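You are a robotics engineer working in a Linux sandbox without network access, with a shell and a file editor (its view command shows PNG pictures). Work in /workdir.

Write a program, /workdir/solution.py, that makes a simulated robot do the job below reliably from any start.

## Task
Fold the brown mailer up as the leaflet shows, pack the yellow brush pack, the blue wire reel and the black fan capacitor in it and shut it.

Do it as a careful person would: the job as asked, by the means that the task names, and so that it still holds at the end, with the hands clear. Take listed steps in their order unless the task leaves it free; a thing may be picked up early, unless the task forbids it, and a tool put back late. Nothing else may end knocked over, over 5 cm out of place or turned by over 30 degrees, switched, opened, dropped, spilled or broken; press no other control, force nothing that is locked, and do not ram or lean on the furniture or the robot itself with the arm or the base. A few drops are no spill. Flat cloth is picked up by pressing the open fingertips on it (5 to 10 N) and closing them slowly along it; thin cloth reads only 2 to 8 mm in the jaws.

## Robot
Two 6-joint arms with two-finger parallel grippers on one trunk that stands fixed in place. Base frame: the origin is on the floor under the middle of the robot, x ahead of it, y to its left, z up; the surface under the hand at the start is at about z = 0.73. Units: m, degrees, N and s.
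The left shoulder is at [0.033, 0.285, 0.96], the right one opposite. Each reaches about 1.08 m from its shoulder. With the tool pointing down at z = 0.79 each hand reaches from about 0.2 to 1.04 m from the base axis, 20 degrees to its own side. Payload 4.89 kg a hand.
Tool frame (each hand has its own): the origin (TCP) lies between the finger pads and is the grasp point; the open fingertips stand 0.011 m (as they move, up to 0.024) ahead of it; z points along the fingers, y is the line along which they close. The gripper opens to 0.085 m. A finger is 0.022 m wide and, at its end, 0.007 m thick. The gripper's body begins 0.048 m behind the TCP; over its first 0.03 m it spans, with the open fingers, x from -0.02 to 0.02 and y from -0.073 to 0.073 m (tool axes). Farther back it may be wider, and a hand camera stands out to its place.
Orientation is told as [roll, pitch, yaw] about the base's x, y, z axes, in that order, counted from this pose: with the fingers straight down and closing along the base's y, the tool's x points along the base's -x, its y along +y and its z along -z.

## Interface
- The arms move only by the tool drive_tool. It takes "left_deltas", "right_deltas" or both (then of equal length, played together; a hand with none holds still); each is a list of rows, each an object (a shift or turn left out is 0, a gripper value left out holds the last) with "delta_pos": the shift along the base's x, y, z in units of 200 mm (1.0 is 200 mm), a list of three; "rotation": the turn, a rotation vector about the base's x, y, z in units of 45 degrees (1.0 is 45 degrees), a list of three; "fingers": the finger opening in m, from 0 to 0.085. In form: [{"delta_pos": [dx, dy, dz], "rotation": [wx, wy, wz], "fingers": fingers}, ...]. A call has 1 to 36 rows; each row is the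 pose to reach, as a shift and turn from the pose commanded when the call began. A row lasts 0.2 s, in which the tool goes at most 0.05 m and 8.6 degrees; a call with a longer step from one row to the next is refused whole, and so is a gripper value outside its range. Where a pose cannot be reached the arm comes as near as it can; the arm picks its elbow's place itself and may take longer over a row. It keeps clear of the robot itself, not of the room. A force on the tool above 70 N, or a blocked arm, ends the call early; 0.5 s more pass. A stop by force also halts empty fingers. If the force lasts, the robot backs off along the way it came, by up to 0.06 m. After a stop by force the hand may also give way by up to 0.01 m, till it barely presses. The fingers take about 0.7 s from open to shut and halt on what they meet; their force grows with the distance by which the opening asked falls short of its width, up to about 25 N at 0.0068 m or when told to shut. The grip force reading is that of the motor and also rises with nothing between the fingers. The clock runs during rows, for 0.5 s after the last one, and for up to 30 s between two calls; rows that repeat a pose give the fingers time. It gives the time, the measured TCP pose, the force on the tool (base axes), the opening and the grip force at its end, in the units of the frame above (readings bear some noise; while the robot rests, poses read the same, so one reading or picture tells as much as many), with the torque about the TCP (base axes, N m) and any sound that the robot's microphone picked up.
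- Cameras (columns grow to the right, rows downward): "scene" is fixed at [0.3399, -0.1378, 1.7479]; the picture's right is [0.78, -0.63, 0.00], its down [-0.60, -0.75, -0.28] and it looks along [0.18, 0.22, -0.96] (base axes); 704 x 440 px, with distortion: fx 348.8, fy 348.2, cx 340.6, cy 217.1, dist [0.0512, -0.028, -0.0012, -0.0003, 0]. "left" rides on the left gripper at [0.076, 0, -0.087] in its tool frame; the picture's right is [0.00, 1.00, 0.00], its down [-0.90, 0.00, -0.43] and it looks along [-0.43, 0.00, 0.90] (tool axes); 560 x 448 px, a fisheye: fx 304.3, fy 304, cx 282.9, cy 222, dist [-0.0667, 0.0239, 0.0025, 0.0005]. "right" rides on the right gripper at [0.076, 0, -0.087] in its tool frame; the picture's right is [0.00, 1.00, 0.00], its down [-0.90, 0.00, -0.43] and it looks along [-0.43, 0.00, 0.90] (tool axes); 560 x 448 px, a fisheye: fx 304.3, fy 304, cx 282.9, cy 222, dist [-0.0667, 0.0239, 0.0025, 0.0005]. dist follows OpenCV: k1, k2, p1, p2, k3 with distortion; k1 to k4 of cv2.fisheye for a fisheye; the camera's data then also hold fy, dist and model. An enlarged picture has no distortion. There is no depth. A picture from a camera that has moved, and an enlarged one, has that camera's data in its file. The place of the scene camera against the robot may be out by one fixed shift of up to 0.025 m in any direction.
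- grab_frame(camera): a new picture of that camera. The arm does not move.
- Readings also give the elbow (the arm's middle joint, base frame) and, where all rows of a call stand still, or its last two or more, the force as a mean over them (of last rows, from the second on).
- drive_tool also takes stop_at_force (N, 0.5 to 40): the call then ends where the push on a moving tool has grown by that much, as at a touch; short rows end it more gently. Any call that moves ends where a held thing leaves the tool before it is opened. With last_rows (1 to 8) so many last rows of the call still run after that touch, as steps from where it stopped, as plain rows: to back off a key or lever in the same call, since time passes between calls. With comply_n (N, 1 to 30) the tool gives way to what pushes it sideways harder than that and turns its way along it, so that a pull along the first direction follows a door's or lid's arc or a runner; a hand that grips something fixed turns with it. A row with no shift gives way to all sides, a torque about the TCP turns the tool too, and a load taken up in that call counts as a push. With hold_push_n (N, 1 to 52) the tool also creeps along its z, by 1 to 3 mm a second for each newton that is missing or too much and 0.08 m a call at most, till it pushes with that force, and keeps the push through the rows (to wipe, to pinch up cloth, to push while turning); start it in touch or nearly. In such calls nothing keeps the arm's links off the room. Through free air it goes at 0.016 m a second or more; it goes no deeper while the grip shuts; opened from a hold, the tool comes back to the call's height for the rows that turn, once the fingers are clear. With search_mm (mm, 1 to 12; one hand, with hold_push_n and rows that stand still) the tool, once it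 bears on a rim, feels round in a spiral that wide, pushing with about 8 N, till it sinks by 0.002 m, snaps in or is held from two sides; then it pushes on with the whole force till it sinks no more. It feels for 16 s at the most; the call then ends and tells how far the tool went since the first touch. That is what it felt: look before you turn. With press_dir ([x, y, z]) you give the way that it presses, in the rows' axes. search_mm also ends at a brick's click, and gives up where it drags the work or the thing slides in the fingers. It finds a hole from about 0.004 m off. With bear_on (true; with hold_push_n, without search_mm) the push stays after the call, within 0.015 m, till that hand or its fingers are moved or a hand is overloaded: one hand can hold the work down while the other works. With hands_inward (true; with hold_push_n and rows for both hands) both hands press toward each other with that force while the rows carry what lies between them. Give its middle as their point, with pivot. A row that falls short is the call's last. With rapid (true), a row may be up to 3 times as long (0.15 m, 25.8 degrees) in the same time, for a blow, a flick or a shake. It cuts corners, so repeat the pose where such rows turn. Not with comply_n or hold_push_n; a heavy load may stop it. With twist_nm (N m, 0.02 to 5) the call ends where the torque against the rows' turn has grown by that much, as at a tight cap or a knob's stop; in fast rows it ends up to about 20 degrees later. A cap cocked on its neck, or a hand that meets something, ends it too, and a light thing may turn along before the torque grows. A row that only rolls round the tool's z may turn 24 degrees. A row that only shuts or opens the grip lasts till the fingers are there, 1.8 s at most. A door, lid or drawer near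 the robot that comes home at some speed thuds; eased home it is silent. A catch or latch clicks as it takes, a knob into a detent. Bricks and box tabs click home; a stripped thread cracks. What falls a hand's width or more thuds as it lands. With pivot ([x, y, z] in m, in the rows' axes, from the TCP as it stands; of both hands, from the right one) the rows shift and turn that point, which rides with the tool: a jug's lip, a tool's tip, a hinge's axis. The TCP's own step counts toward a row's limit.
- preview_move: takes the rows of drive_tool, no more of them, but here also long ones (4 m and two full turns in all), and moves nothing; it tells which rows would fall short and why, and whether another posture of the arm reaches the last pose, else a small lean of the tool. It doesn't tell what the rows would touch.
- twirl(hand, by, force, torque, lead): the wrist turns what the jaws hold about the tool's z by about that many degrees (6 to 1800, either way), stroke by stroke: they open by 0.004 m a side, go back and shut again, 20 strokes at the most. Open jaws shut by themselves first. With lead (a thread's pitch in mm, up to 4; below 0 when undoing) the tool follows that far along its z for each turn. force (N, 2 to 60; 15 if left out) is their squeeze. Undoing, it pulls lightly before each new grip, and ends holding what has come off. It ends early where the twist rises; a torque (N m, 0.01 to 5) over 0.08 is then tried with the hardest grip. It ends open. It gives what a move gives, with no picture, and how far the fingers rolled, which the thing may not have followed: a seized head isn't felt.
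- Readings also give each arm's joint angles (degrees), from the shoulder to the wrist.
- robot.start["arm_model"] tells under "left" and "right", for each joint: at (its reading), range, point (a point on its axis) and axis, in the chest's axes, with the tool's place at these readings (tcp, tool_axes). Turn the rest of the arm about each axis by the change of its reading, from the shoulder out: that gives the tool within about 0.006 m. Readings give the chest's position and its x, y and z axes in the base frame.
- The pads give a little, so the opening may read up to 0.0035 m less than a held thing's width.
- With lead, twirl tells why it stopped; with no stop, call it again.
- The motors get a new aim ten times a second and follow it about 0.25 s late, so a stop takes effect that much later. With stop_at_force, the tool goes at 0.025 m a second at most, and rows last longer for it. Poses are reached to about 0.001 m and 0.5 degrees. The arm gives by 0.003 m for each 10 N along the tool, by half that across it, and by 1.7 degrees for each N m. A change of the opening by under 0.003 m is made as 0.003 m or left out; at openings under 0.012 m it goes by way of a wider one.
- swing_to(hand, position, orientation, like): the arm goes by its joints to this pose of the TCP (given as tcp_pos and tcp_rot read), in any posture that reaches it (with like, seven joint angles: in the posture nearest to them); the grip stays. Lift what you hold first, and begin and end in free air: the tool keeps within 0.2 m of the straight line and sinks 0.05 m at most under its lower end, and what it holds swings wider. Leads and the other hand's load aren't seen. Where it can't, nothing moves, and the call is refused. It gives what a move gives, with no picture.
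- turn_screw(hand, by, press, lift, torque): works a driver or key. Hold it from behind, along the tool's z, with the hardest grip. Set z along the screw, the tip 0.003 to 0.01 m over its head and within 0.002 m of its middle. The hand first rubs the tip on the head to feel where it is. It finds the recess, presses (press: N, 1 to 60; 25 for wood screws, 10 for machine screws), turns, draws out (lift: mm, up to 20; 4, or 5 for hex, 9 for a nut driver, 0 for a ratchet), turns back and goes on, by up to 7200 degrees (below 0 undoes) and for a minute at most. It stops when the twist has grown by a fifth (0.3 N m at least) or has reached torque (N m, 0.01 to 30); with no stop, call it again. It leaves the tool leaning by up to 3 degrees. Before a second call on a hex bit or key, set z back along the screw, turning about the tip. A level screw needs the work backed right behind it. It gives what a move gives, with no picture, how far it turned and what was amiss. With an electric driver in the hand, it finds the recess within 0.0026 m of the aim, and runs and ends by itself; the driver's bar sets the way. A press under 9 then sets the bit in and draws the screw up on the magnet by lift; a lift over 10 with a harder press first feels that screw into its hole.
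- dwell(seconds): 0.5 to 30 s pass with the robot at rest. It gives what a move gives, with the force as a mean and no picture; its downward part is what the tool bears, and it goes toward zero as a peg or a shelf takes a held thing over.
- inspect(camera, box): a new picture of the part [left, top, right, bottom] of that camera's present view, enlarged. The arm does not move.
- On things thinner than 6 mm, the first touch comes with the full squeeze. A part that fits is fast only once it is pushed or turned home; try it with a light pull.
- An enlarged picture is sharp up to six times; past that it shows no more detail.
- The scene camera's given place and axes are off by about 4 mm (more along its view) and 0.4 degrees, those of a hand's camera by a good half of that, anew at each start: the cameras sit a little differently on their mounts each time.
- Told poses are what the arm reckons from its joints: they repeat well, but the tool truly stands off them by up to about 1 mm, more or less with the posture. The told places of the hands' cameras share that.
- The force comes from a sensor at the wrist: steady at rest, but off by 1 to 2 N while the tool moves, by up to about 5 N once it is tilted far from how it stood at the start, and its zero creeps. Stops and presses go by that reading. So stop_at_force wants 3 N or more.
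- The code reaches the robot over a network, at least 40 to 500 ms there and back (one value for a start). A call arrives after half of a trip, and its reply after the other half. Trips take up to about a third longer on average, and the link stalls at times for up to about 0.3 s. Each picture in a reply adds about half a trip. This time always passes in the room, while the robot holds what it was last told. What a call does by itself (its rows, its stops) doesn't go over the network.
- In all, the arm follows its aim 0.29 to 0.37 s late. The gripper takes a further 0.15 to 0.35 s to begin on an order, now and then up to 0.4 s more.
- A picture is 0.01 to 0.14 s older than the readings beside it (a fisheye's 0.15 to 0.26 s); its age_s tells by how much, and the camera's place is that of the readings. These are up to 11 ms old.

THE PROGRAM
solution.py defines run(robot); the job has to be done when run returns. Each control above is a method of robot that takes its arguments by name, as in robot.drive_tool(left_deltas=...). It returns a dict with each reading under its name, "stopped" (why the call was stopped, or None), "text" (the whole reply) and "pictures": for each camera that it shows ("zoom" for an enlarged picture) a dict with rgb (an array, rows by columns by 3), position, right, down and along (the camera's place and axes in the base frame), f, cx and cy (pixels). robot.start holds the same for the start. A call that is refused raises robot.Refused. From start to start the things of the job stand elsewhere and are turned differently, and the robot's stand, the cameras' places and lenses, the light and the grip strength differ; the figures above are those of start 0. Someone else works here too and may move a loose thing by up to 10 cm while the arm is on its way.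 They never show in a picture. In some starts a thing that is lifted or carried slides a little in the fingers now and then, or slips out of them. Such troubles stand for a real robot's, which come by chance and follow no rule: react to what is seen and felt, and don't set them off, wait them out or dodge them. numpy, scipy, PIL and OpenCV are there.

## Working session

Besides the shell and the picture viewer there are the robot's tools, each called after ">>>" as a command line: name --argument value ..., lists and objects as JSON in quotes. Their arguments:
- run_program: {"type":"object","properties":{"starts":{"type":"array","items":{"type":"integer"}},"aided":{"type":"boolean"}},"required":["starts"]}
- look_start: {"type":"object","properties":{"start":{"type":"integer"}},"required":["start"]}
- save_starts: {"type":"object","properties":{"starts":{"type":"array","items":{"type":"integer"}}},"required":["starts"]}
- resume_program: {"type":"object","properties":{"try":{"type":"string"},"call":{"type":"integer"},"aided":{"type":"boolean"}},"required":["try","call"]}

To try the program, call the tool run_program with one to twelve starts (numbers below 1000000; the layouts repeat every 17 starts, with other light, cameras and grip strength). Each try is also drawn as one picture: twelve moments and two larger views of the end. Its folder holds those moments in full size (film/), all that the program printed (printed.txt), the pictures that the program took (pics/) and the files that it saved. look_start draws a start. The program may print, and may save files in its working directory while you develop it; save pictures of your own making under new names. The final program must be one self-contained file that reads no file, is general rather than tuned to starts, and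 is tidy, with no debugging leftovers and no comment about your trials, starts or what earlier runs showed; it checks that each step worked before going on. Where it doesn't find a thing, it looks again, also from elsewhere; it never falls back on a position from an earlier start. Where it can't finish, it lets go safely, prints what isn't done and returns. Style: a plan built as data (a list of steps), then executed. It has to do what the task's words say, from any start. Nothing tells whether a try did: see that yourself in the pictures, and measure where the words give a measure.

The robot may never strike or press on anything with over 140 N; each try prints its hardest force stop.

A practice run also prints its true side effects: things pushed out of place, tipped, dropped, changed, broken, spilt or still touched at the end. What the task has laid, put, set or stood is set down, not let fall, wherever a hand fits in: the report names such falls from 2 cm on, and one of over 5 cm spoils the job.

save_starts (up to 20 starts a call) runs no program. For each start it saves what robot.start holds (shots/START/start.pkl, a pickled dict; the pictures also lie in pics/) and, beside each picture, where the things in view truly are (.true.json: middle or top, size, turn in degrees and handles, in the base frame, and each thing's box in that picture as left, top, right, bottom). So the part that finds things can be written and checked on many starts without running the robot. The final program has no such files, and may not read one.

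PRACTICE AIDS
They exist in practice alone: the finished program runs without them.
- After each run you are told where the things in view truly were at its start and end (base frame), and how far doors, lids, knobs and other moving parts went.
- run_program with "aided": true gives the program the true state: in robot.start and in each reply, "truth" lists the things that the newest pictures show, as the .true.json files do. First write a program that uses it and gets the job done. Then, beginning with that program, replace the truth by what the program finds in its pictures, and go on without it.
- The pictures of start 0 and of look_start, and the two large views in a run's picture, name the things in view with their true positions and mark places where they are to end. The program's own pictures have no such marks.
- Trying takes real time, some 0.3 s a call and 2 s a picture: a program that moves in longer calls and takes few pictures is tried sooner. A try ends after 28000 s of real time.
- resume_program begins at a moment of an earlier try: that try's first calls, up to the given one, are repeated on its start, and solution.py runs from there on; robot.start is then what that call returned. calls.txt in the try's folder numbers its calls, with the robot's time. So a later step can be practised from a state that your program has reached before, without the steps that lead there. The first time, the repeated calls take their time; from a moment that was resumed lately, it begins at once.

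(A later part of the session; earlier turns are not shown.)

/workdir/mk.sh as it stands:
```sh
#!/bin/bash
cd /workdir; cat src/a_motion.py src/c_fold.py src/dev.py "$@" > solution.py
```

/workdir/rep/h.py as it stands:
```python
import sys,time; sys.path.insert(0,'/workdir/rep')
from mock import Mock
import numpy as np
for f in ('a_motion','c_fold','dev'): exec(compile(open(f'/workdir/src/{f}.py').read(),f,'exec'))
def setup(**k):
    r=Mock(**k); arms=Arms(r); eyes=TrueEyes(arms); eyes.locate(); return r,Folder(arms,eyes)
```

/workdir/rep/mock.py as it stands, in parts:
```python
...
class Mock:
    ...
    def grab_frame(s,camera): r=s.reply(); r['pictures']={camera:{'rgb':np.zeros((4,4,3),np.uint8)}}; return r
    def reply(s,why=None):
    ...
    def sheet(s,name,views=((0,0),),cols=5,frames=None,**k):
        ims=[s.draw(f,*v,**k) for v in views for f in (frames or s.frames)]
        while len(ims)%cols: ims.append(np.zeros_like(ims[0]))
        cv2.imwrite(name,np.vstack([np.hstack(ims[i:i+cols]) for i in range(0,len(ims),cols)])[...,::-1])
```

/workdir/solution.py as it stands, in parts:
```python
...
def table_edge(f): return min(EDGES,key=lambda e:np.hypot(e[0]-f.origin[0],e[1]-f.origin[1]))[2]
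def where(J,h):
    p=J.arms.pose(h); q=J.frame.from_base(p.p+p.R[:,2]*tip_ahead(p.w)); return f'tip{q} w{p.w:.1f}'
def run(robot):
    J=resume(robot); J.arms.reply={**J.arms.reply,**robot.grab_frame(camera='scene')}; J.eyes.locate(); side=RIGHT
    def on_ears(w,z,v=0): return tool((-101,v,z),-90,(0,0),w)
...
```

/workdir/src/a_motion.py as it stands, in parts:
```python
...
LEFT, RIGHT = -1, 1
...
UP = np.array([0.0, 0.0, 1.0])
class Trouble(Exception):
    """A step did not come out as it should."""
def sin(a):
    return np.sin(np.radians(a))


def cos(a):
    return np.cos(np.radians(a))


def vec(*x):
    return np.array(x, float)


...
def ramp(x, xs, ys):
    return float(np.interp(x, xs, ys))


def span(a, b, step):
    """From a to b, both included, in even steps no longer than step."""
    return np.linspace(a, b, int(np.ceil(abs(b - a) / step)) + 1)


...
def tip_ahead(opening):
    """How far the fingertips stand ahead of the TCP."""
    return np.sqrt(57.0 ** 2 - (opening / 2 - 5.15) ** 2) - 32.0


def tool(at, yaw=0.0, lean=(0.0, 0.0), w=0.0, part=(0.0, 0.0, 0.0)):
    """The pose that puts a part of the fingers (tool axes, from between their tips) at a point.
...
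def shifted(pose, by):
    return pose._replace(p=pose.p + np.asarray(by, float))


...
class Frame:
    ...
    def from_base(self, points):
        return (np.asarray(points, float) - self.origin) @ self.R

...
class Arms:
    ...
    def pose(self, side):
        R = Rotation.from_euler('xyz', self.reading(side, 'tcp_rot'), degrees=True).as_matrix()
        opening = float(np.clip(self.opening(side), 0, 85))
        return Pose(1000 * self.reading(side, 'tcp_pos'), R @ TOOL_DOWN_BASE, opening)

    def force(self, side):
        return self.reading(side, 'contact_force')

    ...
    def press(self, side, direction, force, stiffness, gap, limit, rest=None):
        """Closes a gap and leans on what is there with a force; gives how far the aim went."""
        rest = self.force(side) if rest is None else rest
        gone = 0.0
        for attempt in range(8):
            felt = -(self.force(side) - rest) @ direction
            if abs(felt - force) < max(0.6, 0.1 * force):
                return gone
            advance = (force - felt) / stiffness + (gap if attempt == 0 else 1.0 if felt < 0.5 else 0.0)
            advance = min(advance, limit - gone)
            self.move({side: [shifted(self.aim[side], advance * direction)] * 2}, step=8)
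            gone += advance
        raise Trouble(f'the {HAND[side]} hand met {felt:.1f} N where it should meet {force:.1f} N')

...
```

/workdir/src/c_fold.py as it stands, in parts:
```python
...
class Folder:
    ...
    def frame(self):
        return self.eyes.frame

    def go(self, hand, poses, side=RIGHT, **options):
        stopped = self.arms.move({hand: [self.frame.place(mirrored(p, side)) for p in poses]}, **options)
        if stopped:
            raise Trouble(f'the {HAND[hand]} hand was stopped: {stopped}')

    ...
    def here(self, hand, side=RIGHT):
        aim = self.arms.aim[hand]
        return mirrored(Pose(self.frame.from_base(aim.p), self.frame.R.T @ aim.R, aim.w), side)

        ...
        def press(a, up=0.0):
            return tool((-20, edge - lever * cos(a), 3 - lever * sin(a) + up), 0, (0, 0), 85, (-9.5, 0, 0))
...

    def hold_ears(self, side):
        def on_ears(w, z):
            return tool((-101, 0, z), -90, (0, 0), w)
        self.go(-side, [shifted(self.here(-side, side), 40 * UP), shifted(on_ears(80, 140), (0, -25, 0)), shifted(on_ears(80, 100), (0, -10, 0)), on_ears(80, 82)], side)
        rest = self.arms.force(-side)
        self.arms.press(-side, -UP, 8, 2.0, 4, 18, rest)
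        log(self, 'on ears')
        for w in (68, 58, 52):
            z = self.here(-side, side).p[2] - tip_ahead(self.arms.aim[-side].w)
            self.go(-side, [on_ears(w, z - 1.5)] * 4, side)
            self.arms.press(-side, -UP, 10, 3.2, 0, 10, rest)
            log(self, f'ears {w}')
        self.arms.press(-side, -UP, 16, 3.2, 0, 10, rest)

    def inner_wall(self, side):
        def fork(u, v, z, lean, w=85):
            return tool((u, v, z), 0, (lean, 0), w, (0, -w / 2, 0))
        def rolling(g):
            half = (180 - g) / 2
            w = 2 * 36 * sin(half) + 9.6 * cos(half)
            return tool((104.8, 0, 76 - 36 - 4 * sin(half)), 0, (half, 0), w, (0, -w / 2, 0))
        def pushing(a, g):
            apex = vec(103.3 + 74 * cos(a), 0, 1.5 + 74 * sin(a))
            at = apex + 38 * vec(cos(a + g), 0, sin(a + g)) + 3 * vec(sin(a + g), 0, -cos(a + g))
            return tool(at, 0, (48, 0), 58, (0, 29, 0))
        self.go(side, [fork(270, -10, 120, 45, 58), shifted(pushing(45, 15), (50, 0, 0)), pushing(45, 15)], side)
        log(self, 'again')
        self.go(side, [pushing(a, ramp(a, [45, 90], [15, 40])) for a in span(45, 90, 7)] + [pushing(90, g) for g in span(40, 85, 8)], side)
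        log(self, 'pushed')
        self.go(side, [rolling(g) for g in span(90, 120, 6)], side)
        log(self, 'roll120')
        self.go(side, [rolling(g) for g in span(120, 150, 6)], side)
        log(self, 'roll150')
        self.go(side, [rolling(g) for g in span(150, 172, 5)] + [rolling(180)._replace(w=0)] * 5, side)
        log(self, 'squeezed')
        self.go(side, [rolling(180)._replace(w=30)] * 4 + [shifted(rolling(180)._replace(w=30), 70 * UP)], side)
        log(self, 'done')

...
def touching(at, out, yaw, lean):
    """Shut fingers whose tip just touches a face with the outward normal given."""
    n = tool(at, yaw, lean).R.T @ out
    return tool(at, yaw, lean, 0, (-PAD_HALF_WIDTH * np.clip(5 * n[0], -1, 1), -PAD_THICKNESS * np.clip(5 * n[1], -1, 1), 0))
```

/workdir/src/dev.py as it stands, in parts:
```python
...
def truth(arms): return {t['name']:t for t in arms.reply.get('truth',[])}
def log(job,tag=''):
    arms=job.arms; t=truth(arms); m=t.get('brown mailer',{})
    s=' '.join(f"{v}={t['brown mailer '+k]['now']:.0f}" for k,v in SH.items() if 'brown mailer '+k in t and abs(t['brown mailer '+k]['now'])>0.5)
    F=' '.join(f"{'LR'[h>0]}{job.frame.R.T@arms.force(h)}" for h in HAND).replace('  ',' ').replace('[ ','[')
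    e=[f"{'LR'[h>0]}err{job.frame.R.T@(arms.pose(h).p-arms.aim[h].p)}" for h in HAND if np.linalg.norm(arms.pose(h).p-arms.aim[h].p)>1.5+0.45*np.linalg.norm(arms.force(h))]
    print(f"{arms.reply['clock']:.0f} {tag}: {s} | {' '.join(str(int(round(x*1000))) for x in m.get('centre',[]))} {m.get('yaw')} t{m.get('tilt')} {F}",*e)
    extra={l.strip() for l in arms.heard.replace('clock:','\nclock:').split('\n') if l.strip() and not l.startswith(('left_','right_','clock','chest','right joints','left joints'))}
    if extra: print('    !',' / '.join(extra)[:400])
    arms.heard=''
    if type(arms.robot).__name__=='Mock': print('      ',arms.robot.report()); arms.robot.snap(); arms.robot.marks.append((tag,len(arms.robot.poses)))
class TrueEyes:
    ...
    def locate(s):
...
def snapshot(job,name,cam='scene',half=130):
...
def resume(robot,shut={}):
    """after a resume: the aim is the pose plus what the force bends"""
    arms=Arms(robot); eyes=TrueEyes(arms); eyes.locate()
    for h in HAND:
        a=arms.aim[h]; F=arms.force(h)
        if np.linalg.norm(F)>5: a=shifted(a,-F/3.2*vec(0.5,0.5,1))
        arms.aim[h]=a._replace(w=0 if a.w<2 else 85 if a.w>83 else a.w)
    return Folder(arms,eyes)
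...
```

View /workdir/runs/024_start4/film.png

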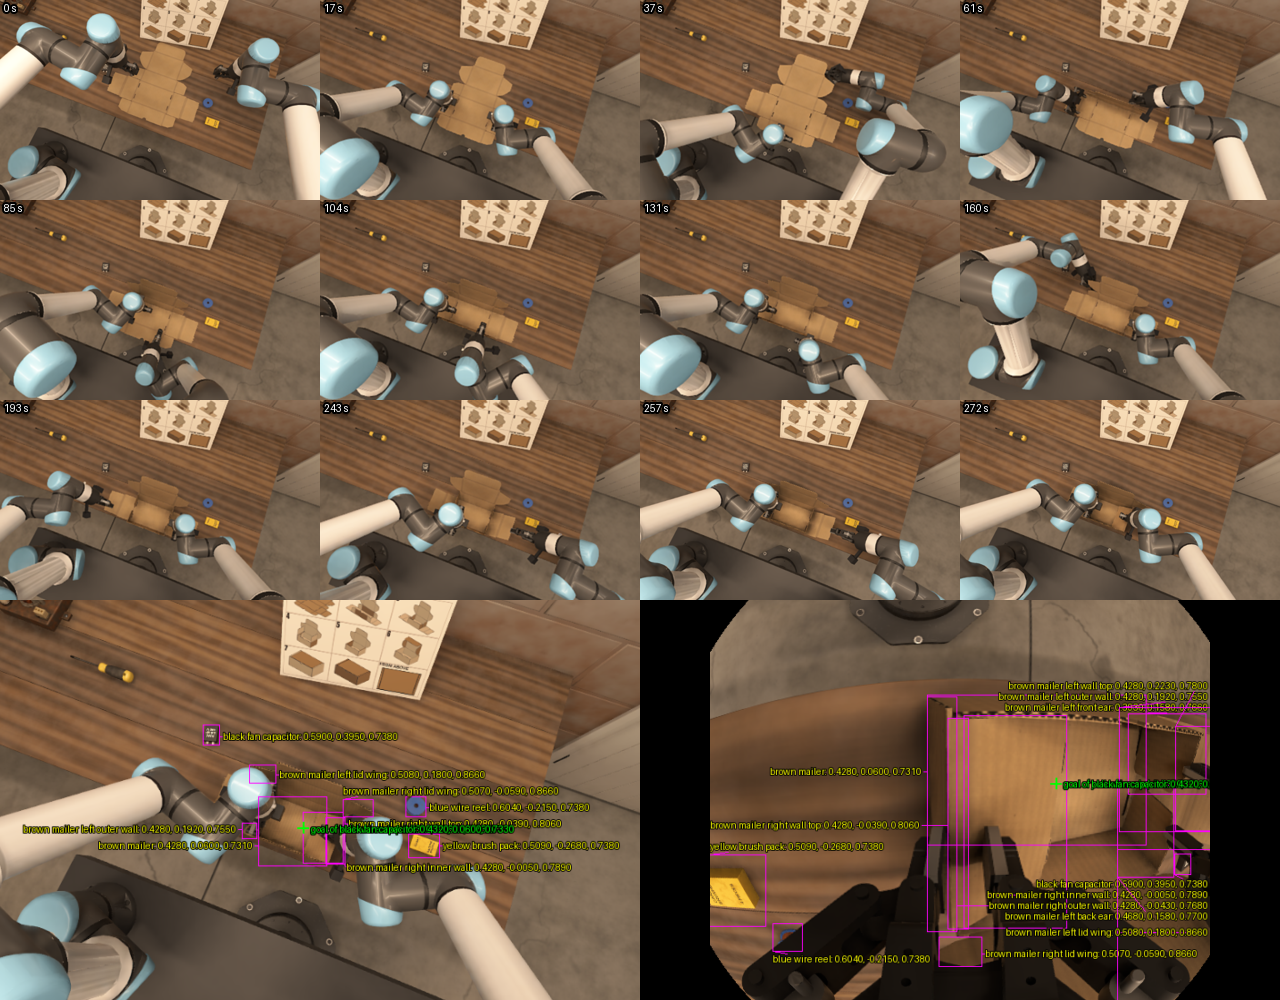

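```bash
cd /workdir; python -c "
from PIL import Image
a=[Image.open('/workdir/runs/024_start4/'+n+'.png') for n in ('hold','z_end')]
im=Image.new('RGB',(a[0].width*2,a[0].height)); im.paste(a[0],(0,0)); im.paste(a[1],(a[0].width,0)); im.save('/workdir/m1.png')"; ls runs/024_start4/film; cat runs/024_start4/calls.txt | tail -22
```

```text
00_0s.png
01_17s.png
02_37s.png
03_61s.png
04_85s.png
05_104s.png
06_131s.png
07_160s.png
08_193s.png
09_243s.png
10_257s.png
11_272s.png
92 241.3 s drive_tool
93 243.3 s drive_tool
94 243.6 s inspect
95 243.9 s grab_frame
96 245.9 s drive_tool
97 247.2 s drive_tool
98 248.4 s drive_tool
99 249.7 s drive_tool
100 251.0 s drive_tool
101 252.2 s drive_tool
102 253.9 s drive_tool
103 255.5 s drive_tool
104 257.2 s drive_tool
105 257.4 s grab_frame
106 257.8 s inspect
107 260.1 s drive_tool
108 264.0 s drive_tool
109 266.7 s drive_tool
110 269.5 s drive_tool
111 271.4 s drive_tool
112 271.6 s grab_frame
113 272.0 s inspect
```

View /workdir/m1.png

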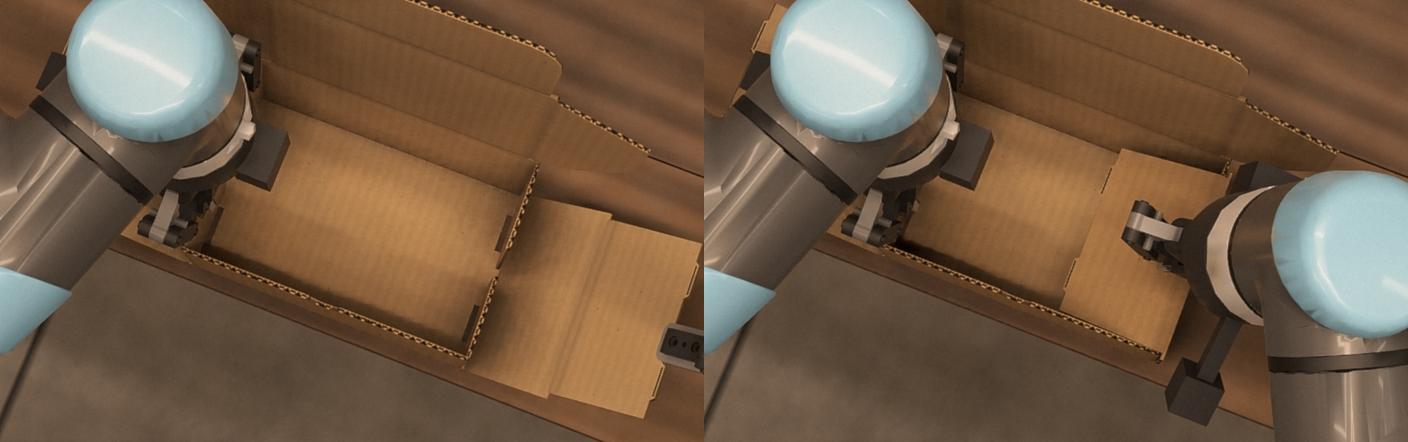

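```bash
cd /workdir && python - <<'EOF'
import re
s=open('src/c_fold.py').read()
a=s.index('    def hold_ears(self, side):'); b=s.index('    def inner_wall(self, side):')
s=s[:a]+'''    def hold_back_wall(self, side, leaning=24.0):
        """Draws the back wall upright by the top of the ear across the box from the worker."""
        def on_ear(d, up=0.0):
            at = vec(-100, 64 + 69 * sin(d) - 31 * cos(d), 1.5 + 69 * cos(d) + 31 * sin(d) + up)
            return touching(at, UP, -90, (0, -25))
        self.go(-side, [shifted(self.here(-side, side), 40 * UP), shifted(on_ear(leaning, 60), (0, -30, 0)), on_ear(leaning, 25), on_ear(leaning, 4)], side)
        rest = self.arms.force(-side)
        sunk = self.arms.press(-side, -UP, 7, 3.0, 4, 12, rest) - 4
        log(self, f'on ear {sunk:.1f}')
        self.go(-side, [on_ear(d, -sunk) for d in span(leaning, 2.5, 4)], side)
        log(self, 'drawn')
        self.arms.press(-side, -UP, 14, 3.2, 0, 10, rest)
        log(self, 'held')

'''+s[b:]
open('src/c_fold.py','w').write(s)
EOF
cat > rep/t6.py <<'EOF'
from h import *
FO={'front wall':139,'back wall':138,'left front ear':154,'right front ear':154,'left back ear':154,'right back ear':154,'left outer wall':90,'right outer wall':90}
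AN={'front wall':82,'back wall':67,'left front ear':90,'right front ear':90,'left back ear':90,'right back ear':90,'left outer wall':41,'right outer wall':41}
r,J=setup(c=(0.53,0.0),yaw=-90,folds=FO,angles=AN,mu=0.9)
log(J,'start')
try:
    J.hold_back_wall(RIGHT,90-truth(J.arms)['brown mailer back wall']['now']); J.inner_wall(RIGHT)
except Trouble as e: print(e); log(J,'fail')
r.sheet('/workdir/m1.png',views=((0,15),(90,10)),cols=5,size=280,span=0.45,at=(0.0,0.0,0.12))
EOF
cd rep && python t6.py | cut -c1-400
```

```text
1 start: F=82 B=67 lfe=90 rfe=90 lbe=90 rbe=90 lo=41 ro=41 | 530 0 731 -90.0 t0 L[0. -0. -0.] R[-0. 0. -0.]
        | gap 1000
6 on ear 3.0: F=79 B=67 lfe=89 rfe=89 lbe=89 rbe=89 lo=42 ro=42 | 530 0 731 -90.0 t0 L[-0.1 -0.2 6.5] R[-0. 0. -0.]
       l back ear / l padB 3 | gap 1000
8 drawn: F=78 B=89 lfe=89 rfe=89 lbe=89 rbe=89 lo=42 ro=42 | 530 0 731 -90.0 t0 L[-0.1 -1.9 6.1] R[0. -0. -0.]
       l back ear / l padB 6 | gap 1000
10 held: F=78 B=90 lfe=88 rfe=88 lbe=89 rbe=88 lo=42 ro=42 | 530 0 731 -90.1 t0 L[-0.1 -5. 13.1] R[0. -0. -0.]
       l back ear / l padB 13 | gap 1000
12 again: F=77 B=91 lfe=88 rfe=88 lbe=89 rbe=88 lo=43 ro=56 rt=1 ri=1 | 531 0 731 -90.1 t0 L[-0.1 -4.7 12.3] R[0.3 0. 0.1]
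       l back ear / l padB 13; r followerA / r inner wall 1 | gap 100
16 pushed: F=77 B=92 lid=-1 lfe=88 rfe=94 lbe=100 rbe=89 lo=43 ro=88 rt=67 ri=13 | 532 6 731 -91.4 t0 L[0. -0.1 9.7] R[-0.2 -0.  5.1]
       l back ear / l padB 13; r followerA / r inner wall 1; r inner wall / r padA 6; r lid wing / r wall top 10; base / l back ear 1; base / r back ear 2; lid / r inner wall 1; r back ear / r outer wall 1; r front ear / r wall top 9; r front ear / r inner wall 6 | gap 100
17 roll120: F=78 B=92 lid=-2 lfe=87 rfe=93 lbe=99 rbe=89 lo=43 ro=89 rt=62 ri=46 rw=2 | 532 6 731 -91.4 t0 L[-0.4 -0.1 9.8] R[1.6 0.1 22.2]
       base / l back ear 1; base / r back ear 2; r front ear / r wall top 7; r front ear / r inner wall 215; l back ear / l padB 10; r back ear / r outer wall 1; r inner wall / r padA 16; r lid wing / r wall top 165 | gap 100
19 roll150: F=79 B=92 lid=-2 lfe=87 rfe=90 lbe=99 rbe=89 lo=43 ro=88 rt=61 ri=75 rw=3 | 532 6 731 -91.4 t0 L[-0.3 0.1 10. ] R[-6.2 -0.1 28.4]
       r front ear / r wall top 312; r front ear / r inner wall 335; r lid wing / r wall top 302; l back ear / l padB 10; r inner wall / r padA 27; r outer wall / r padB 9 | gap 98
22 squeezed: F=80 B=91 lid=-8 lfe=87 rfe=89 lbe=97 rbe=89 lo=43 ro=89 rt=58 ri=102 rw=13 | 531 5 731 -91.1 t0 L[-0.1 0.1 11.3] R[-13.2  0.2 25.7]
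       r front ear / r wall top 459; r front ear / r inner wall 393; r lid wing / r wall top 270; l back ear / l padB 11; r outer wall / r padB 18; r inner wall / r padA 37; r front ear / r outer wall 81; r back ear / r inner wall 17; r back ear / r outer wall 1; r outer wall / r padwB 4 | gap 80
24 done: F=80 B=91 lid=-1 lfe=87 rfe=89 lbe=88 rbe=89 lo=43 ro=88 rt=63 ri=57 rw=1 | 532 -1 731 -90.5 t0 L[1.6 -1.5 10.9] R[-0. -0. -0.]
       r front ear / r outer wall 39; r front ear / r wall top 378; r front ear / r inner wall 325; r lid wing / r wall top 113; l back ear / l padB 11; r back ear / r outer wall 1; r back ear / r inner wall 10; r outer wall / r padB 11; r outer wall / r padwB 2; r inner wall / r padA 30; l back ear / l outer wall 3 | gap 81
```

View /workdir/m1.png

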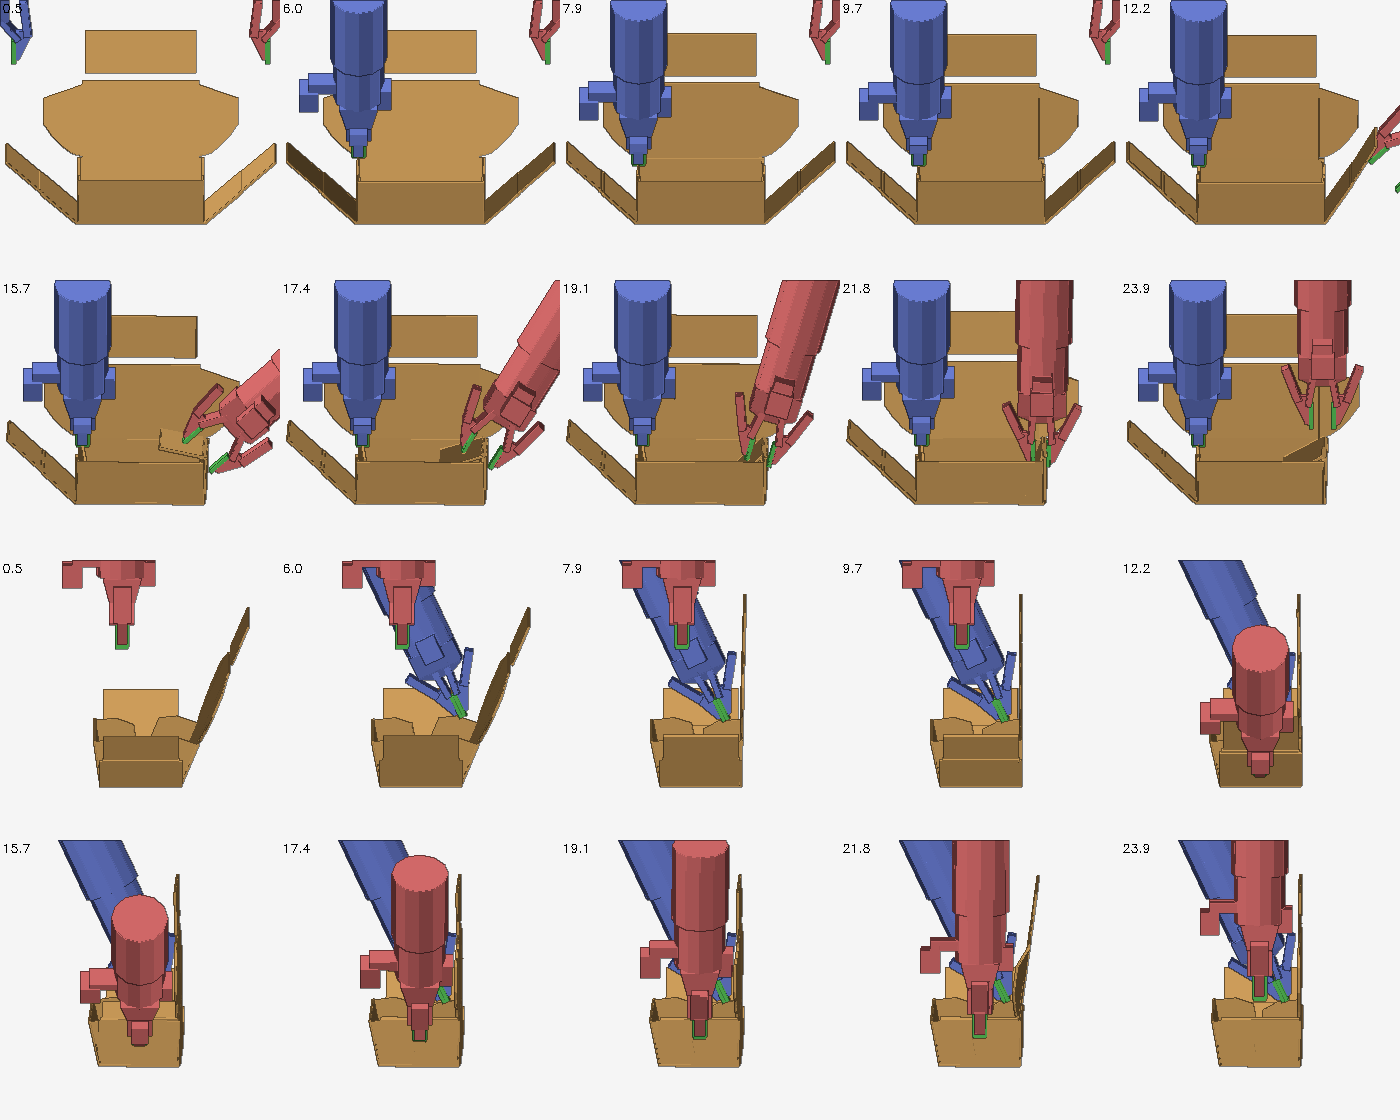

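```bash
cd /workdir && python - <<'EOF'
s=open('src/c_fold.py').read()
s=s.replace("at = vec(-100, 64 + 69 * sin(d) - 31 * cos(d), 1.5 + 69 * cos(d) + 31 * sin(d) + up)","at = vec(-100, 64 + 69.5 * sin(d) - 20 * cos(d), 1.5 + 69.5 * cos(d) + 20 * sin(d) + up)")
s=s.replace("return touching(at, UP, -90, (0, -25))","return touching(at, UP, -90, (0, -30))")
s=s.replace("span(leaning, 2.5, 4)","span(leaning, 3.5, 4)").replace("self.arms.press(-side, -UP, 14, 3.2, 0, 10, rest)","self.arms.press(-side, -UP, 12, 3.2, 0, 10, rest)")
open('src/c_fold.py','w').write(s)
s=open('src/dev.py').read()
s=s.replace("    F=' '.join(","""    for k,n,sg in(('front wall','front ear',-1),('back wall','back ear',1)):
        c=[job.frame.from_base(1000*np.array(v['centre']))[1]-job.frame.from_base(1000*np.array(m['centre']))[1] for q,v in t.items() if q.endswith(n) and 'centre' in v and 'centre' in m and v['now']>80]
        if 'brown mailer '+k not in t and c: s+=f" {k[0].upper()}~{90-(sg*np.mean(c)-34.7)/0.63:.0f}"
    F=' '.join(""",1)
s+='''
def where(J,h):
    p=J.arms.pose(h); q=J.frame.from_base(p.p+p.R[:,2]*tip_ahead(p.w)); return f'tip{q} w{p.w:.1f}'
'''
open('src/dev.py','w').write(s)
EOF
cat > ex/e10.py <<'EOF'
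def run(robot):
    J=resume(robot); J.arms.reply={**J.arms.reply,**robot.grab_frame(camera='scene')}; J.eyes.locate(); side=RIGHT
    def fork(u, v, z, lean, w=85):
        return tool((u, v, z), 0, (lean, 0), w, (0, -w / 2, 0))
    def rolling(g):
        half = (180 - g) / 2
        w = 2 * 36 * sin(half) + 9.6 * cos(half)
        return tool((104.8, 0, 76 - 36 - 4 * sin(half)), 0, (half, 0), w, (0, -w / 2, 0))
    def pushing(a, g):
        apex = vec(103.3 + 74 * cos(a), 0, 1.5 + 74 * sin(a))
        at = apex + 38 * vec(cos(a + g), 0, sin(a + g)) + 3 * vec(sin(a + g), 0, -cos(a + g))
        return tool(at, 0, (48, 0), 58, (0, 29, 0))
    try:
        J.hold_back_wall(RIGHT,24)
        J.go(side, [fork(270, -10, 120, 45, 58), shifted(pushing(45, 15), (50, 0, 0)), pushing(45, 15)], side)
        J.go(side, [pushing(a, ramp(a, [45, 90], [15, 40])) for a in span(45, 90, 7)] + [pushing(90, g) for g in span(40, 85, 8)], side)
        log(J, 'pushed')
        for g in (100,115,130,145,160,172):
            J.go(side,[rolling(g-8),rolling(g),rolling(g)],side); log(J,f'roll{g} '+where(J,RIGHT))
            if np.linalg.norm(J.arms.force(RIGHT))>25: raise Trouble('jam')
        J.go(side, [rolling(180)._replace(w=0)] * 5, side)
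        log(J, 'squeezed '+where(J,RIGHT))
        snapshot(J,'squeezed','right')
        J.go(side, [rolling(180)._replace(w=30)] * 4 + [shifted(rolling(180)._replace(w=30), 70 * UP)], side)
        log(J, 'done')
    except Trouble as e: print(e); log(J,'fail')
    snapshot(J,'z_end',half=100)
EOF
./mk.sh ex/e10.py
```

```text
(no output)
```

>>> resume_program --try "runs/023_start4" --call 94 --aided true

```text
start 4: the program ran to its end; ended at 276 s after 20 calls; force stops 0; side effects: spares box left back ear is still touched; picture: runs/025_start4/film.png
truly, at the start (base frame, m): brown mailer middle [0.53, 0.081, 0.731], turned -90.0 degrees; yellow brush pack middle [0.509, -0.268, 0.738], turned -179.0 degrees; brown mailer inside top [0.534, 0.081, 0.733], turned -90.0 degrees; blue wire reel middle [0.604, -0.215, 0.738], turned -136.0 degrees; black fan capacitor middle [0.59, 0.395, 0.738], turned 106.0 degrees; brown mailer right inner wall middle [0.531, -0.138, 0.731], turned to 0.0 degrees (shut 90.0, open 0.0); brown mailer right back ear middle [0.63, -0.047, 0.731], turned to 0.0 degrees (shut 90.0, open 0.0); brown mailer right wall top middle [0.531, -0.099, 0.731], turned to 0.0 degrees (shut 90.0, open 0.0); brown mailer right lid wing middle [0.73, -0.037, 0.731], turned to 0.0 degrees (shut 90.0, open 0.0); brown mailer right outer wall middle [0.531, -0.059, 0.731], turned to 0.0 degrees (shut 90.0, open 0.0); brown mailer left outer wall middle [0.529, 0.221, 0.731], turned to 0.0 degrees (shut 90.0, open 0.0); brown mailer left wall top middle [0.529, 0.261, 0.731], turned to 0.0 degrees (shut 90.0, open 0.0); brown mailer left front ear middle [0.43, 0.21, 0.731], turned to -0.0 degrees (shut 90.0, open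 0.0); brown mailer left inner wall middle [0.529, 0.3, 0.731], turned to 0.0 degrees (shut 90.0, open 0.0); brown mailer left back ear middle [0.628, 0.211, 0.731], turned to 0.0 degrees (shut 90.0, open 0.0); brown mailer front wall middle [0.429, 0.081, 0.731], turned to 0.0 degrees (shut 90.0, open 0.0)
truly, at the end (base frame, m): brown mailer middle [0.426, 0.048, 0.733], turned -90.0 degrees; yellow brush pack middle [0.509, -0.268, 0.738], turned -179.0 degrees; brown mailer inside top [0.43, 0.048, 0.735], turned -90.0 degrees; blue wire reel middle [0.604, -0.215, 0.738], turned -136.0 degrees; black fan capacitor middle [0.59, 0.395, 0.738], turned 106.0 degrees; brown mailer right inner wall middle [0.426, -0.068, 0.817], turned to 44.9 degrees (shut 90.0, open 0.0); brown mailer left lid wing middle [0.491, 0.17, 0.867], turned to 0.0 degrees (shut 90.0, open 0.0); brown mailer left back ear middle [0.463, 0.149, 0.768], turned to 88.5 degrees (shut 90.0, open 0.0); brown mailer right lid wing middle [0.49, -0.069, 0.871], turned to 0.9 degrees (shut 90.0, open 0.0); brown mailer left wall top middle [0.427, 0.21, 0.78], turned to 1.1 degrees (shut 90.0, open 0.0); brown mailer left outer wall middle [0.427, 0.18, 0.755], turned to 40.4 degrees (shut 90.0, open 0.0); brown mailer right wall top middle [0.426, -0.1, 0.795], turned to 53.4 degrees (shut 90.0, open 0.0); brown mailer left front ear middle [0.386, 0.149, 0.77], turned to 89.6 degrees (shut 90.0, open 0.0); brown mailer right front ear middle [0.386, -0.052, 0.774], turned to 88.6 degrees (shut 90.0, open 0.0); brown mailer left inner wall middle [0.427, 0.24, 0.806], turned to 1.2 degrees (shut 90.0, open 0.0); brown mailer right back ear middle [0.462, -0.052, 0.771], turned to 89.5 degrees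 (shut 90.0, open 0.0)
truly, parts that move: brown mailer right inner wall turns from 90 (shut) to 0 (open) degrees: 0 at the start, 0 to 73.7 on the way, 44.9 at the end; brown mailer right back ear turns from 90 (shut) to 0 (open) degrees: 0 at the start, 0 to 92.1 on the way, 89.5 at the end; brown mailer right wall top turns from 90 (shut) to 0 (open) degrees: 0 at the start, 0 to 91.9 on the way, 53.4 at the end; brown mailer right lid wing turns from 90 (shut) to 0 (open) degrees: 0 at the start, 0 to 0.9 on the way, 0.9 at the end; brown mailer right outer wall turns from 90 (shut) to 0 (open) degrees: 0 at the start, 0 to 90.4 on the way, 50.3 at the end; brown mailer left outer wall turns from 90 (shut) to 0 (open) degrees: 0 at the start, 0 to 40.8 on the way, 40.4 at the end; brown mailer left wall top turns from 90 (shut) to 0 (open) degrees: 0 at the start, 0 to 1.2 on the way, 1.1 at the end; brown mailer left front ear turns from 90 (shut) to 0 (open) degrees: -0 at the start, -0 to 89.7 on the way, 89.6 at the end
249 on ear 3.4: B=66 lid=4 tuck=1 lfe=90 lbe=91 lo=41 lt=1 li=1 rt=1 ri=1 F~82 | 425 50 732 -90.0 t1 L[-1.2 0.  6.4] R[-0.6 0.3 0.6]
251 drawn: F=82 B=86 lid=4 lfe=90 lbe=90 lo=41 lt=1 li=1 ri=1 rw=1 | 425 50 732 -90.0 t0 L[-0.7 0.4 2.4] R[-0.7 0.4 0.7]
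254 held: F=82 B=86 lid=4 lfe=90 lbe=90 lo=41 lt=1 li=1 ri=1 rw=1 | 425 50 732 -90.0 t0 L[-1.8 -1.4 10. ] R[-0.5 0.2 0.7]
260 pushed: lfe=90 rfe=92 lbe=91 rbe=92 lo=41 lt=1 ro=90 rt=61 ri=19 rw=1 F~82 B~86 | 425 50 732 -90.0 t0 L[-0.5 -1.6 11.3] R[1.7 -0.3 3. ]
261 roll100 tip[84.7 -0.2 56.3] w54.4: lfe=90 rfe=92 lbe=91 rbe=90 lo=41 lt=1 ro=90 rt=74 ri=22 rw=1 F~82 B~86 | 425 50 731 -90.0 t0 L[-0.8 -1.4 11.2] R[-0.9 0.4 2.9]
263 roll115 tip[85.4 -0.2 51.7] w46.9: lfe=90 rfe=93 lbe=91 rbe=90 lo=41 lt=1 ro=90 rt=82 ri=30 rw=1 F~82 B~86 | 425 50 731 -90.0 t0 L[-0.6 -1.2 10.4] R[-0.3 0.5 4. ]
264 roll130 tip[87.4 -0.1 48.4] w40.1: lfe=90 rfe=91 lbe=91 rbe=90 lo=41 lt=1 ro=89 rt=88 ri=38 rw=1 F~82 B~86 | 425 50 731 -90.0 t0 L[-0.2 -1. 10.6] R[-0.8 0.3 3.8]
266 roll145 tip[89.6 -0.1 45.2] w31.3: lfe=90 rfe=89 lbe=91 rbe=90 lo=41 lt=1 ro=88 rt=91 ri=50 rw=1 F~84 B~86 | 425 50 731 -90.0 t0 L[-0.7 -1.4 10.7] R[-1.9 0.  3.3]
267 roll160 tip[94.1 -0.5 41.9] w20.4: lfe=90 rfe=90 lbe=91 rbe=90 lo=41 lt=1 li=1 ro=89 rt=92 ri=69 F~84 B~86 | 425 50 731 -90.0 t0 L[-0.5 -1.1 10.9] R[-1.7 -0.5 3. ]
270 roll172 tip[95.8  0.4 41.9] w18.0: lfe=90 rfe=90 lbe=91 rbe=90 lo=41 lt=1 li=1 ro=89 rt=92 ri=72 F~84 B~86 | 425 50 731 -90.0 t0 L[0.6 -1.4 10.9] R[-4.2 1.8 2.4]
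271 squeezed tip[97.6  0.8 42.3] w18.0: lfe=90 rfe=90 lbe=89 rbe=90 lo=41 lt=1 li=1 ro=89 rt=91 ri=74 F~83 B~87 | 426 48 731 -90.0 t0 L[1.6 -1.5 10.1] R[-8.2 2.2 3.9]
275 done: lfe=90 rfe=89 lbe=88 rbe=90 lo=40 lt=1 li=1 rt=53 ri=45 rw=1 F~82 B~87 | 426 48 733 -90.0 t1 L[0.4 -1.5 9.1] R[-0.2 -0.3 -0.4]
```

```bash
cd /workdir; tail -22 runs/025_start4/calls.txt; python -c "
from PIL import Image
a=[Image.open('/workdir/runs/025_start4/'+n+'.png') for n in ('squeezed','z_end')]
a[0]=a[0].resize((1120,896))
im=Image.new('RGB',(1120+704,896)); im.paste(a[0],(0,0)); im.paste(a[1],(a[0].width,0)); im.save('/workdir/m1.png')"
```

```text
93 243.3 s drive_tool
94 243.6 s inspect
95 243.9 s grab_frame
96 246.5 s drive_tool
97 247.8 s drive_tool
98 249.1 s drive_tool
99 251.3 s drive_tool
100 252.6 s drive_tool
101 253.8 s drive_tool
102 256.1 s drive_tool
103 259.9 s drive_tool
104 261.4 s drive_tool
105 262.9 s drive_tool
106 264.3 s drive_tool
107 265.8 s drive_tool
108 267.2 s drive_tool
109 269.5 s drive_tool
110 271.4 s drive_tool
111 271.6 s grab_frame
112 275.3 s drive_tool
113 275.5 s grab_frame
114 275.9 s inspect
```

View /workdir/m1.png

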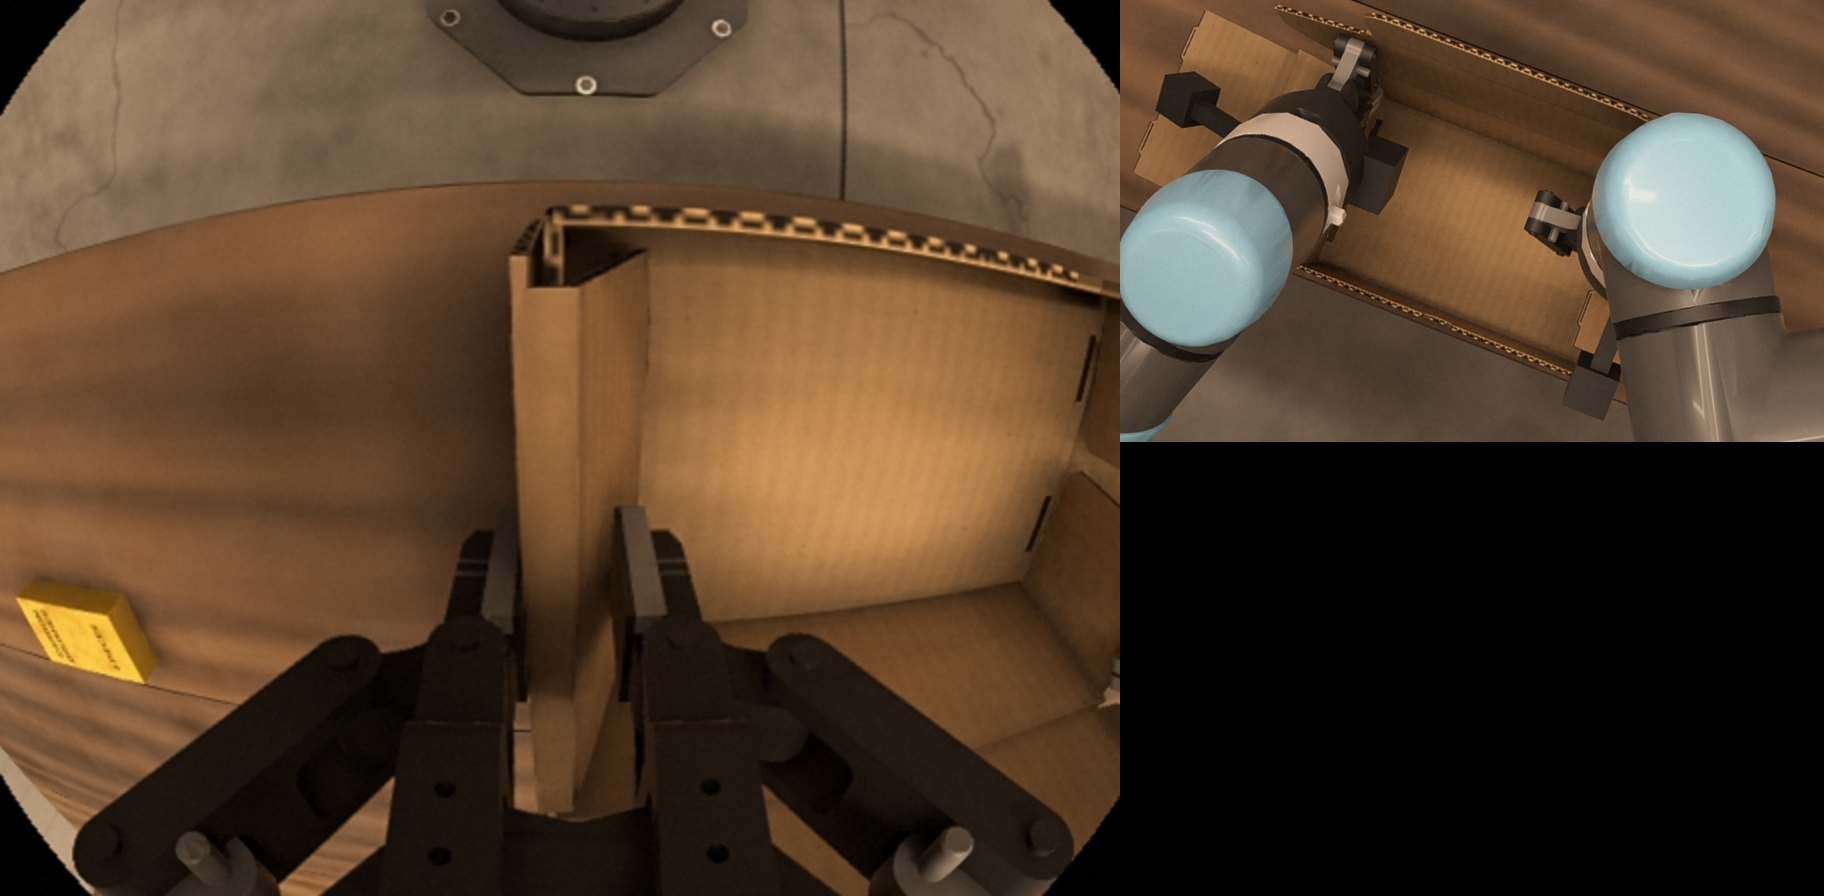

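```bash
cd /workdir && cat > ex/e10.py <<'EOF'
def run(robot):
    J=resume(robot); J.arms.reply={**J.arms.reply,**robot.grab_frame(camera='scene')}; J.eyes.locate(); side=RIGHT
    def fork(u, v, z, lean, w=85):
        return tool((u, v, z), 0, (lean, 0), w, (0, -w / 2, 0))
    def rolling(g):
        half = (180 - g) / 2
        w = 2 * 36 * sin(half) + 9.6 * cos(half)
        return tool((104.8, 0, 76 - 36 - 4 * sin(half)), 0, (half, 0), w, (0, -w / 2, 0))
    def pushing(a, g):
        apex = vec(103.3 + 74 * cos(a), 0, 1.5 + 74 * sin(a))
        at = apex + 38 * vec(cos(a + g), 0, sin(a + g)) + 3 * vec(sin(a + g), 0, -cos(a + g))
        return tool(at, 0, (48, 0), 58, (0, 29, 0))
    def st(t): log(J,t+' '+where(J,RIGHT)+f" f{J.arms.reply['right_finger_force']}")
    try:
        J.hold_back_wall(RIGHT,24)
        J.go(side, [fork(270, -10, 120, 45, 58), shifted(pushing(45, 15), (50, 0, 0)), pushing(45, 15)]+[pushing(a, ramp(a, [45, 90], [15, 40])) for a in span(45, 90, 7)] + [pushing(90, g) for g in span(40, 85, 8)], side)
        J.go(side,[rolling(g) for g in span(90,150,6)]+[rolling(150)]*2,side); st('roll150')
        J.go(side,[fork(105.5,0,z,ramp(z,[11,39],[0,15]),ramp(z,[11,39],[38,29])) for z in span(39,11,6)],side); st('low')
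        for w in (30,24,18,12):
            J.go(side,[fork(105,0,11,0,w)]*3,side); st(f'w{w}')
        J.go(side,[fork(105,0,11,0,10)._replace(w=0)]*5,side); st('squeezed')
        snapshot(J,'squeezed','right')
        J.go(side, [fork(105,0,11,0,10)._replace(w=30)] * 4 + [shifted(fork(105,0,11,0,10)._replace(w=30), 100 * UP)], side)
        st('done')
        J.go(LEFT,[shifted(J.here(LEFT),(0,-30,60))]); st('let go')
    except Trouble as e: print(e); log(J,'fail')
    snapshot(J,'z_end',half=100)
EOF
./mk.sh ex/e10.py
```

```text
(no output)
```

>>> resume_program --try "runs/023_start4" --call 94 --aided true

```text
start 4: the program ran to its end; ended at 257 s after 12 calls; force stops 0; side effects: spares box left back ear is still touched; picture: runs/026_start4/film.png
truly, at the start (base frame, m): brown mailer middle [0.53, 0.081, 0.731], turned -90.0 degrees; yellow brush pack middle [0.509, -0.268, 0.738], turned -179.0 degrees; brown mailer inside top [0.534, 0.081, 0.733], turned -90.0 degrees; blue wire reel middle [0.604, -0.215, 0.738], turned -136.0 degrees; black fan capacitor middle [0.59, 0.395, 0.738], turned 106.0 degrees; brown mailer right inner wall middle [0.531, -0.138, 0.731], turned to 0.0 degrees (shut 90.0, open 0.0); brown mailer right back ear middle [0.63, -0.047, 0.731], turned to 0.0 degrees (shut 90.0, open 0.0); brown mailer right wall top middle [0.531, -0.099, 0.731], turned to 0.0 degrees (shut 90.0, open 0.0); brown mailer right lid wing middle [0.73, -0.037, 0.731], turned to 0.0 degrees (shut 90.0, open 0.0); brown mailer right outer wall middle [0.531, -0.059, 0.731], turned to 0.0 degrees (shut 90.0, open 0.0); brown mailer left outer wall middle [0.529, 0.221, 0.731], turned to 0.0 degrees (shut 90.0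, open 0.0); brown mailer left wall top middle [0.529, 0.261, 0.731], turned to 0.0 degrees (shut 90.0, open 0.0); brown mailer left front ear middle [0.43, 0.21, 0.731], turned to -0.0 degrees (shut 90.0, open 0.0); brown mailer left inner wall middle [0.529, 0.3, 0.731], turned to 0.0 degrees (shut 90.0, open 0.0); brown mailer left back ear middle [0.628, 0.211, 0.731], turned to 0.0 degrees (shut 90.0, open 0.0); brown mailer front wall middle [0.429, 0.081, 0.731], turned to 0.0 degrees (shut 90.0, open 0.0)
truly, at the end (base frame, m): brown mailer middle [0.425, 0.05, 0.732], turned -90.0 degrees; yellow brush pack middle [0.509, -0.268, 0.738], turned -179.0 degrees; brown mailer inside top [0.429, 0.05, 0.733], turned -90.0 degrees; blue wire reel middle [0.604, -0.215, 0.738], turned -136.0 degrees; black fan capacitor middle [0.59, 0.395, 0.738], turned 106.0 degrees; brown mailer left back ear middle [0.477, 0.149, 0.776], turned to 91.0 degrees (shut 90.0, open 0.0); brown mailer left lid wing middle [0.541, 0.17, 0.857], turned to 0.0 degrees (shut 90.0, open 0.0); brown mailer left wall top middle [0.425, 0.211, 0.782], turned to 1.2 degrees (shut 90.0, open 0.0); brown mailer left outer wall middle [0.425, 0.181, 0.756], turned to 40.8 degrees (shut 90.0, open 0.0); brown mailer left inner wall middle [0.425, 0.239, 0.809], turned to 1.2 degrees (shut 90.0, open 0.0); brown mailer lid middle [0.542, 0.05, 0.856], turned to 3.8 degrees (shut 90.0, open 0.0); brown mailer back wall middle [0.505, 0.05, 0.765], turned to 65.9 degrees (shut 90.0, open 0.0); brown mailer left front ear middle [0.385, 0.149, 0.771], turned to 89.7 degrees (shut 90.0, open 0.0); brown mailer right inner wall middle [0.427, -0.139, 0.81], turned to 1.3 degrees (shut 90.0, open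 0.0); brown mailer right wall top middle [0.426, -0.111, 0.783], turned to 1.3 degrees (shut 90.0, open 0.0); brown mailer tuck flap middle [0.575, 0.05, 0.946], turned to 1.1 degrees (shut 90.0, open 0.0)
truly, parts that move: brown mailer right inner wall turns from 90 (shut) to 0 (open) degrees: 0 at the start, 0 to 1.3 on the way, 1.3 at the end; brown mailer right back ear turns from 90 (shut) to 0 (open) degrees: 0 at the start, 0 to 0 on the way, 0 at the end; brown mailer right wall top turns from 90 (shut) to 0 (open) degrees: 0 at the start, 0 to 1.3 on the way, 1.3 at the end; brown mailer right lid wing turns from 90 (shut) to 0 (open) degrees: 0 at the start, 0 to 0 on the way, 0 at the end; brown mailer right outer wall turns from 90 (shut) to 0 (open) degrees: 0 at the start, 0 to 0 on the way, 0 at the end; brown mailer left outer wall turns from 90 (shut) to 0 (open) degrees: 0 at the start, 0 to 40.8 on the way, 40.8 at the end; brown mailer left wall top turns from 90 (shut) to 0 (open) degrees: 0 at the start, 0 to 1.2 on the way, 1.2 at the end; brown mailer left front ear turns from 90 (shut) to 0 (open) degrees: -0 at the start, -0 to 89.7 on the way, 89.7 at the end
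the left hand met 6.1 N where it should meet 7.0 N
257 fail: B=66 lid=4 tuck=1 lfe=90 lbe=91 lo=41 lt=1 li=1 rt=1 ri=1 F~82 | 425 50 732 -90.0 t0 L[-1.  0.3 4.5] R[-0. -0.2 0.8]
```

```bash
cd /workdir && python - <<'EOF'
s=open('src/a_motion.py').read()
s=s.replace("if abs(felt - force) < max(0.6, 0.1 * force):","if abs(felt - force) < max(1.2, 0.12 * force):")
open('src/a_motion.py','w').write(s)
s=open('src/c_fold.py').read()
s=s.replace("at = vec(-100, 64 + 69.5 * sin(d) - 20 * cos(d), 1.5 + 69.5 * cos(d) + 20 * sin(d) + up)","at = vec(-100, 64 + 69.2 * sin(d) - 26 * cos(d), 1.5 + 69.2 * cos(d) + 26 * sin(d) + up)")
s=s.replace("on_ear(leaning, 25), on_ear(leaning, 4)], side)","on_ear(leaning, 25)] + [on_ear(leaning, 4)] * 3, side)")
s=s.replace("sunk = self.arms.press(-side, -UP, 7, 3.0, 4, 12, rest) - 4","sunk = self.arms.press(-side, -UP, 4.5, 2.0, 4, 12, rest) - 4")
s=s.replace("[on_ear(d, -sunk) for d in span(leaning, 3.5, 4)]","[on_ear(d, -sunk - 1.5 * (leaning - d) / leaning) for d in span(leaning, 3.5, 4)]")
open('src/c_fold.py','w').write(s)
EOF
./mk.sh ex/e10.py
```

```text
(no output)
```

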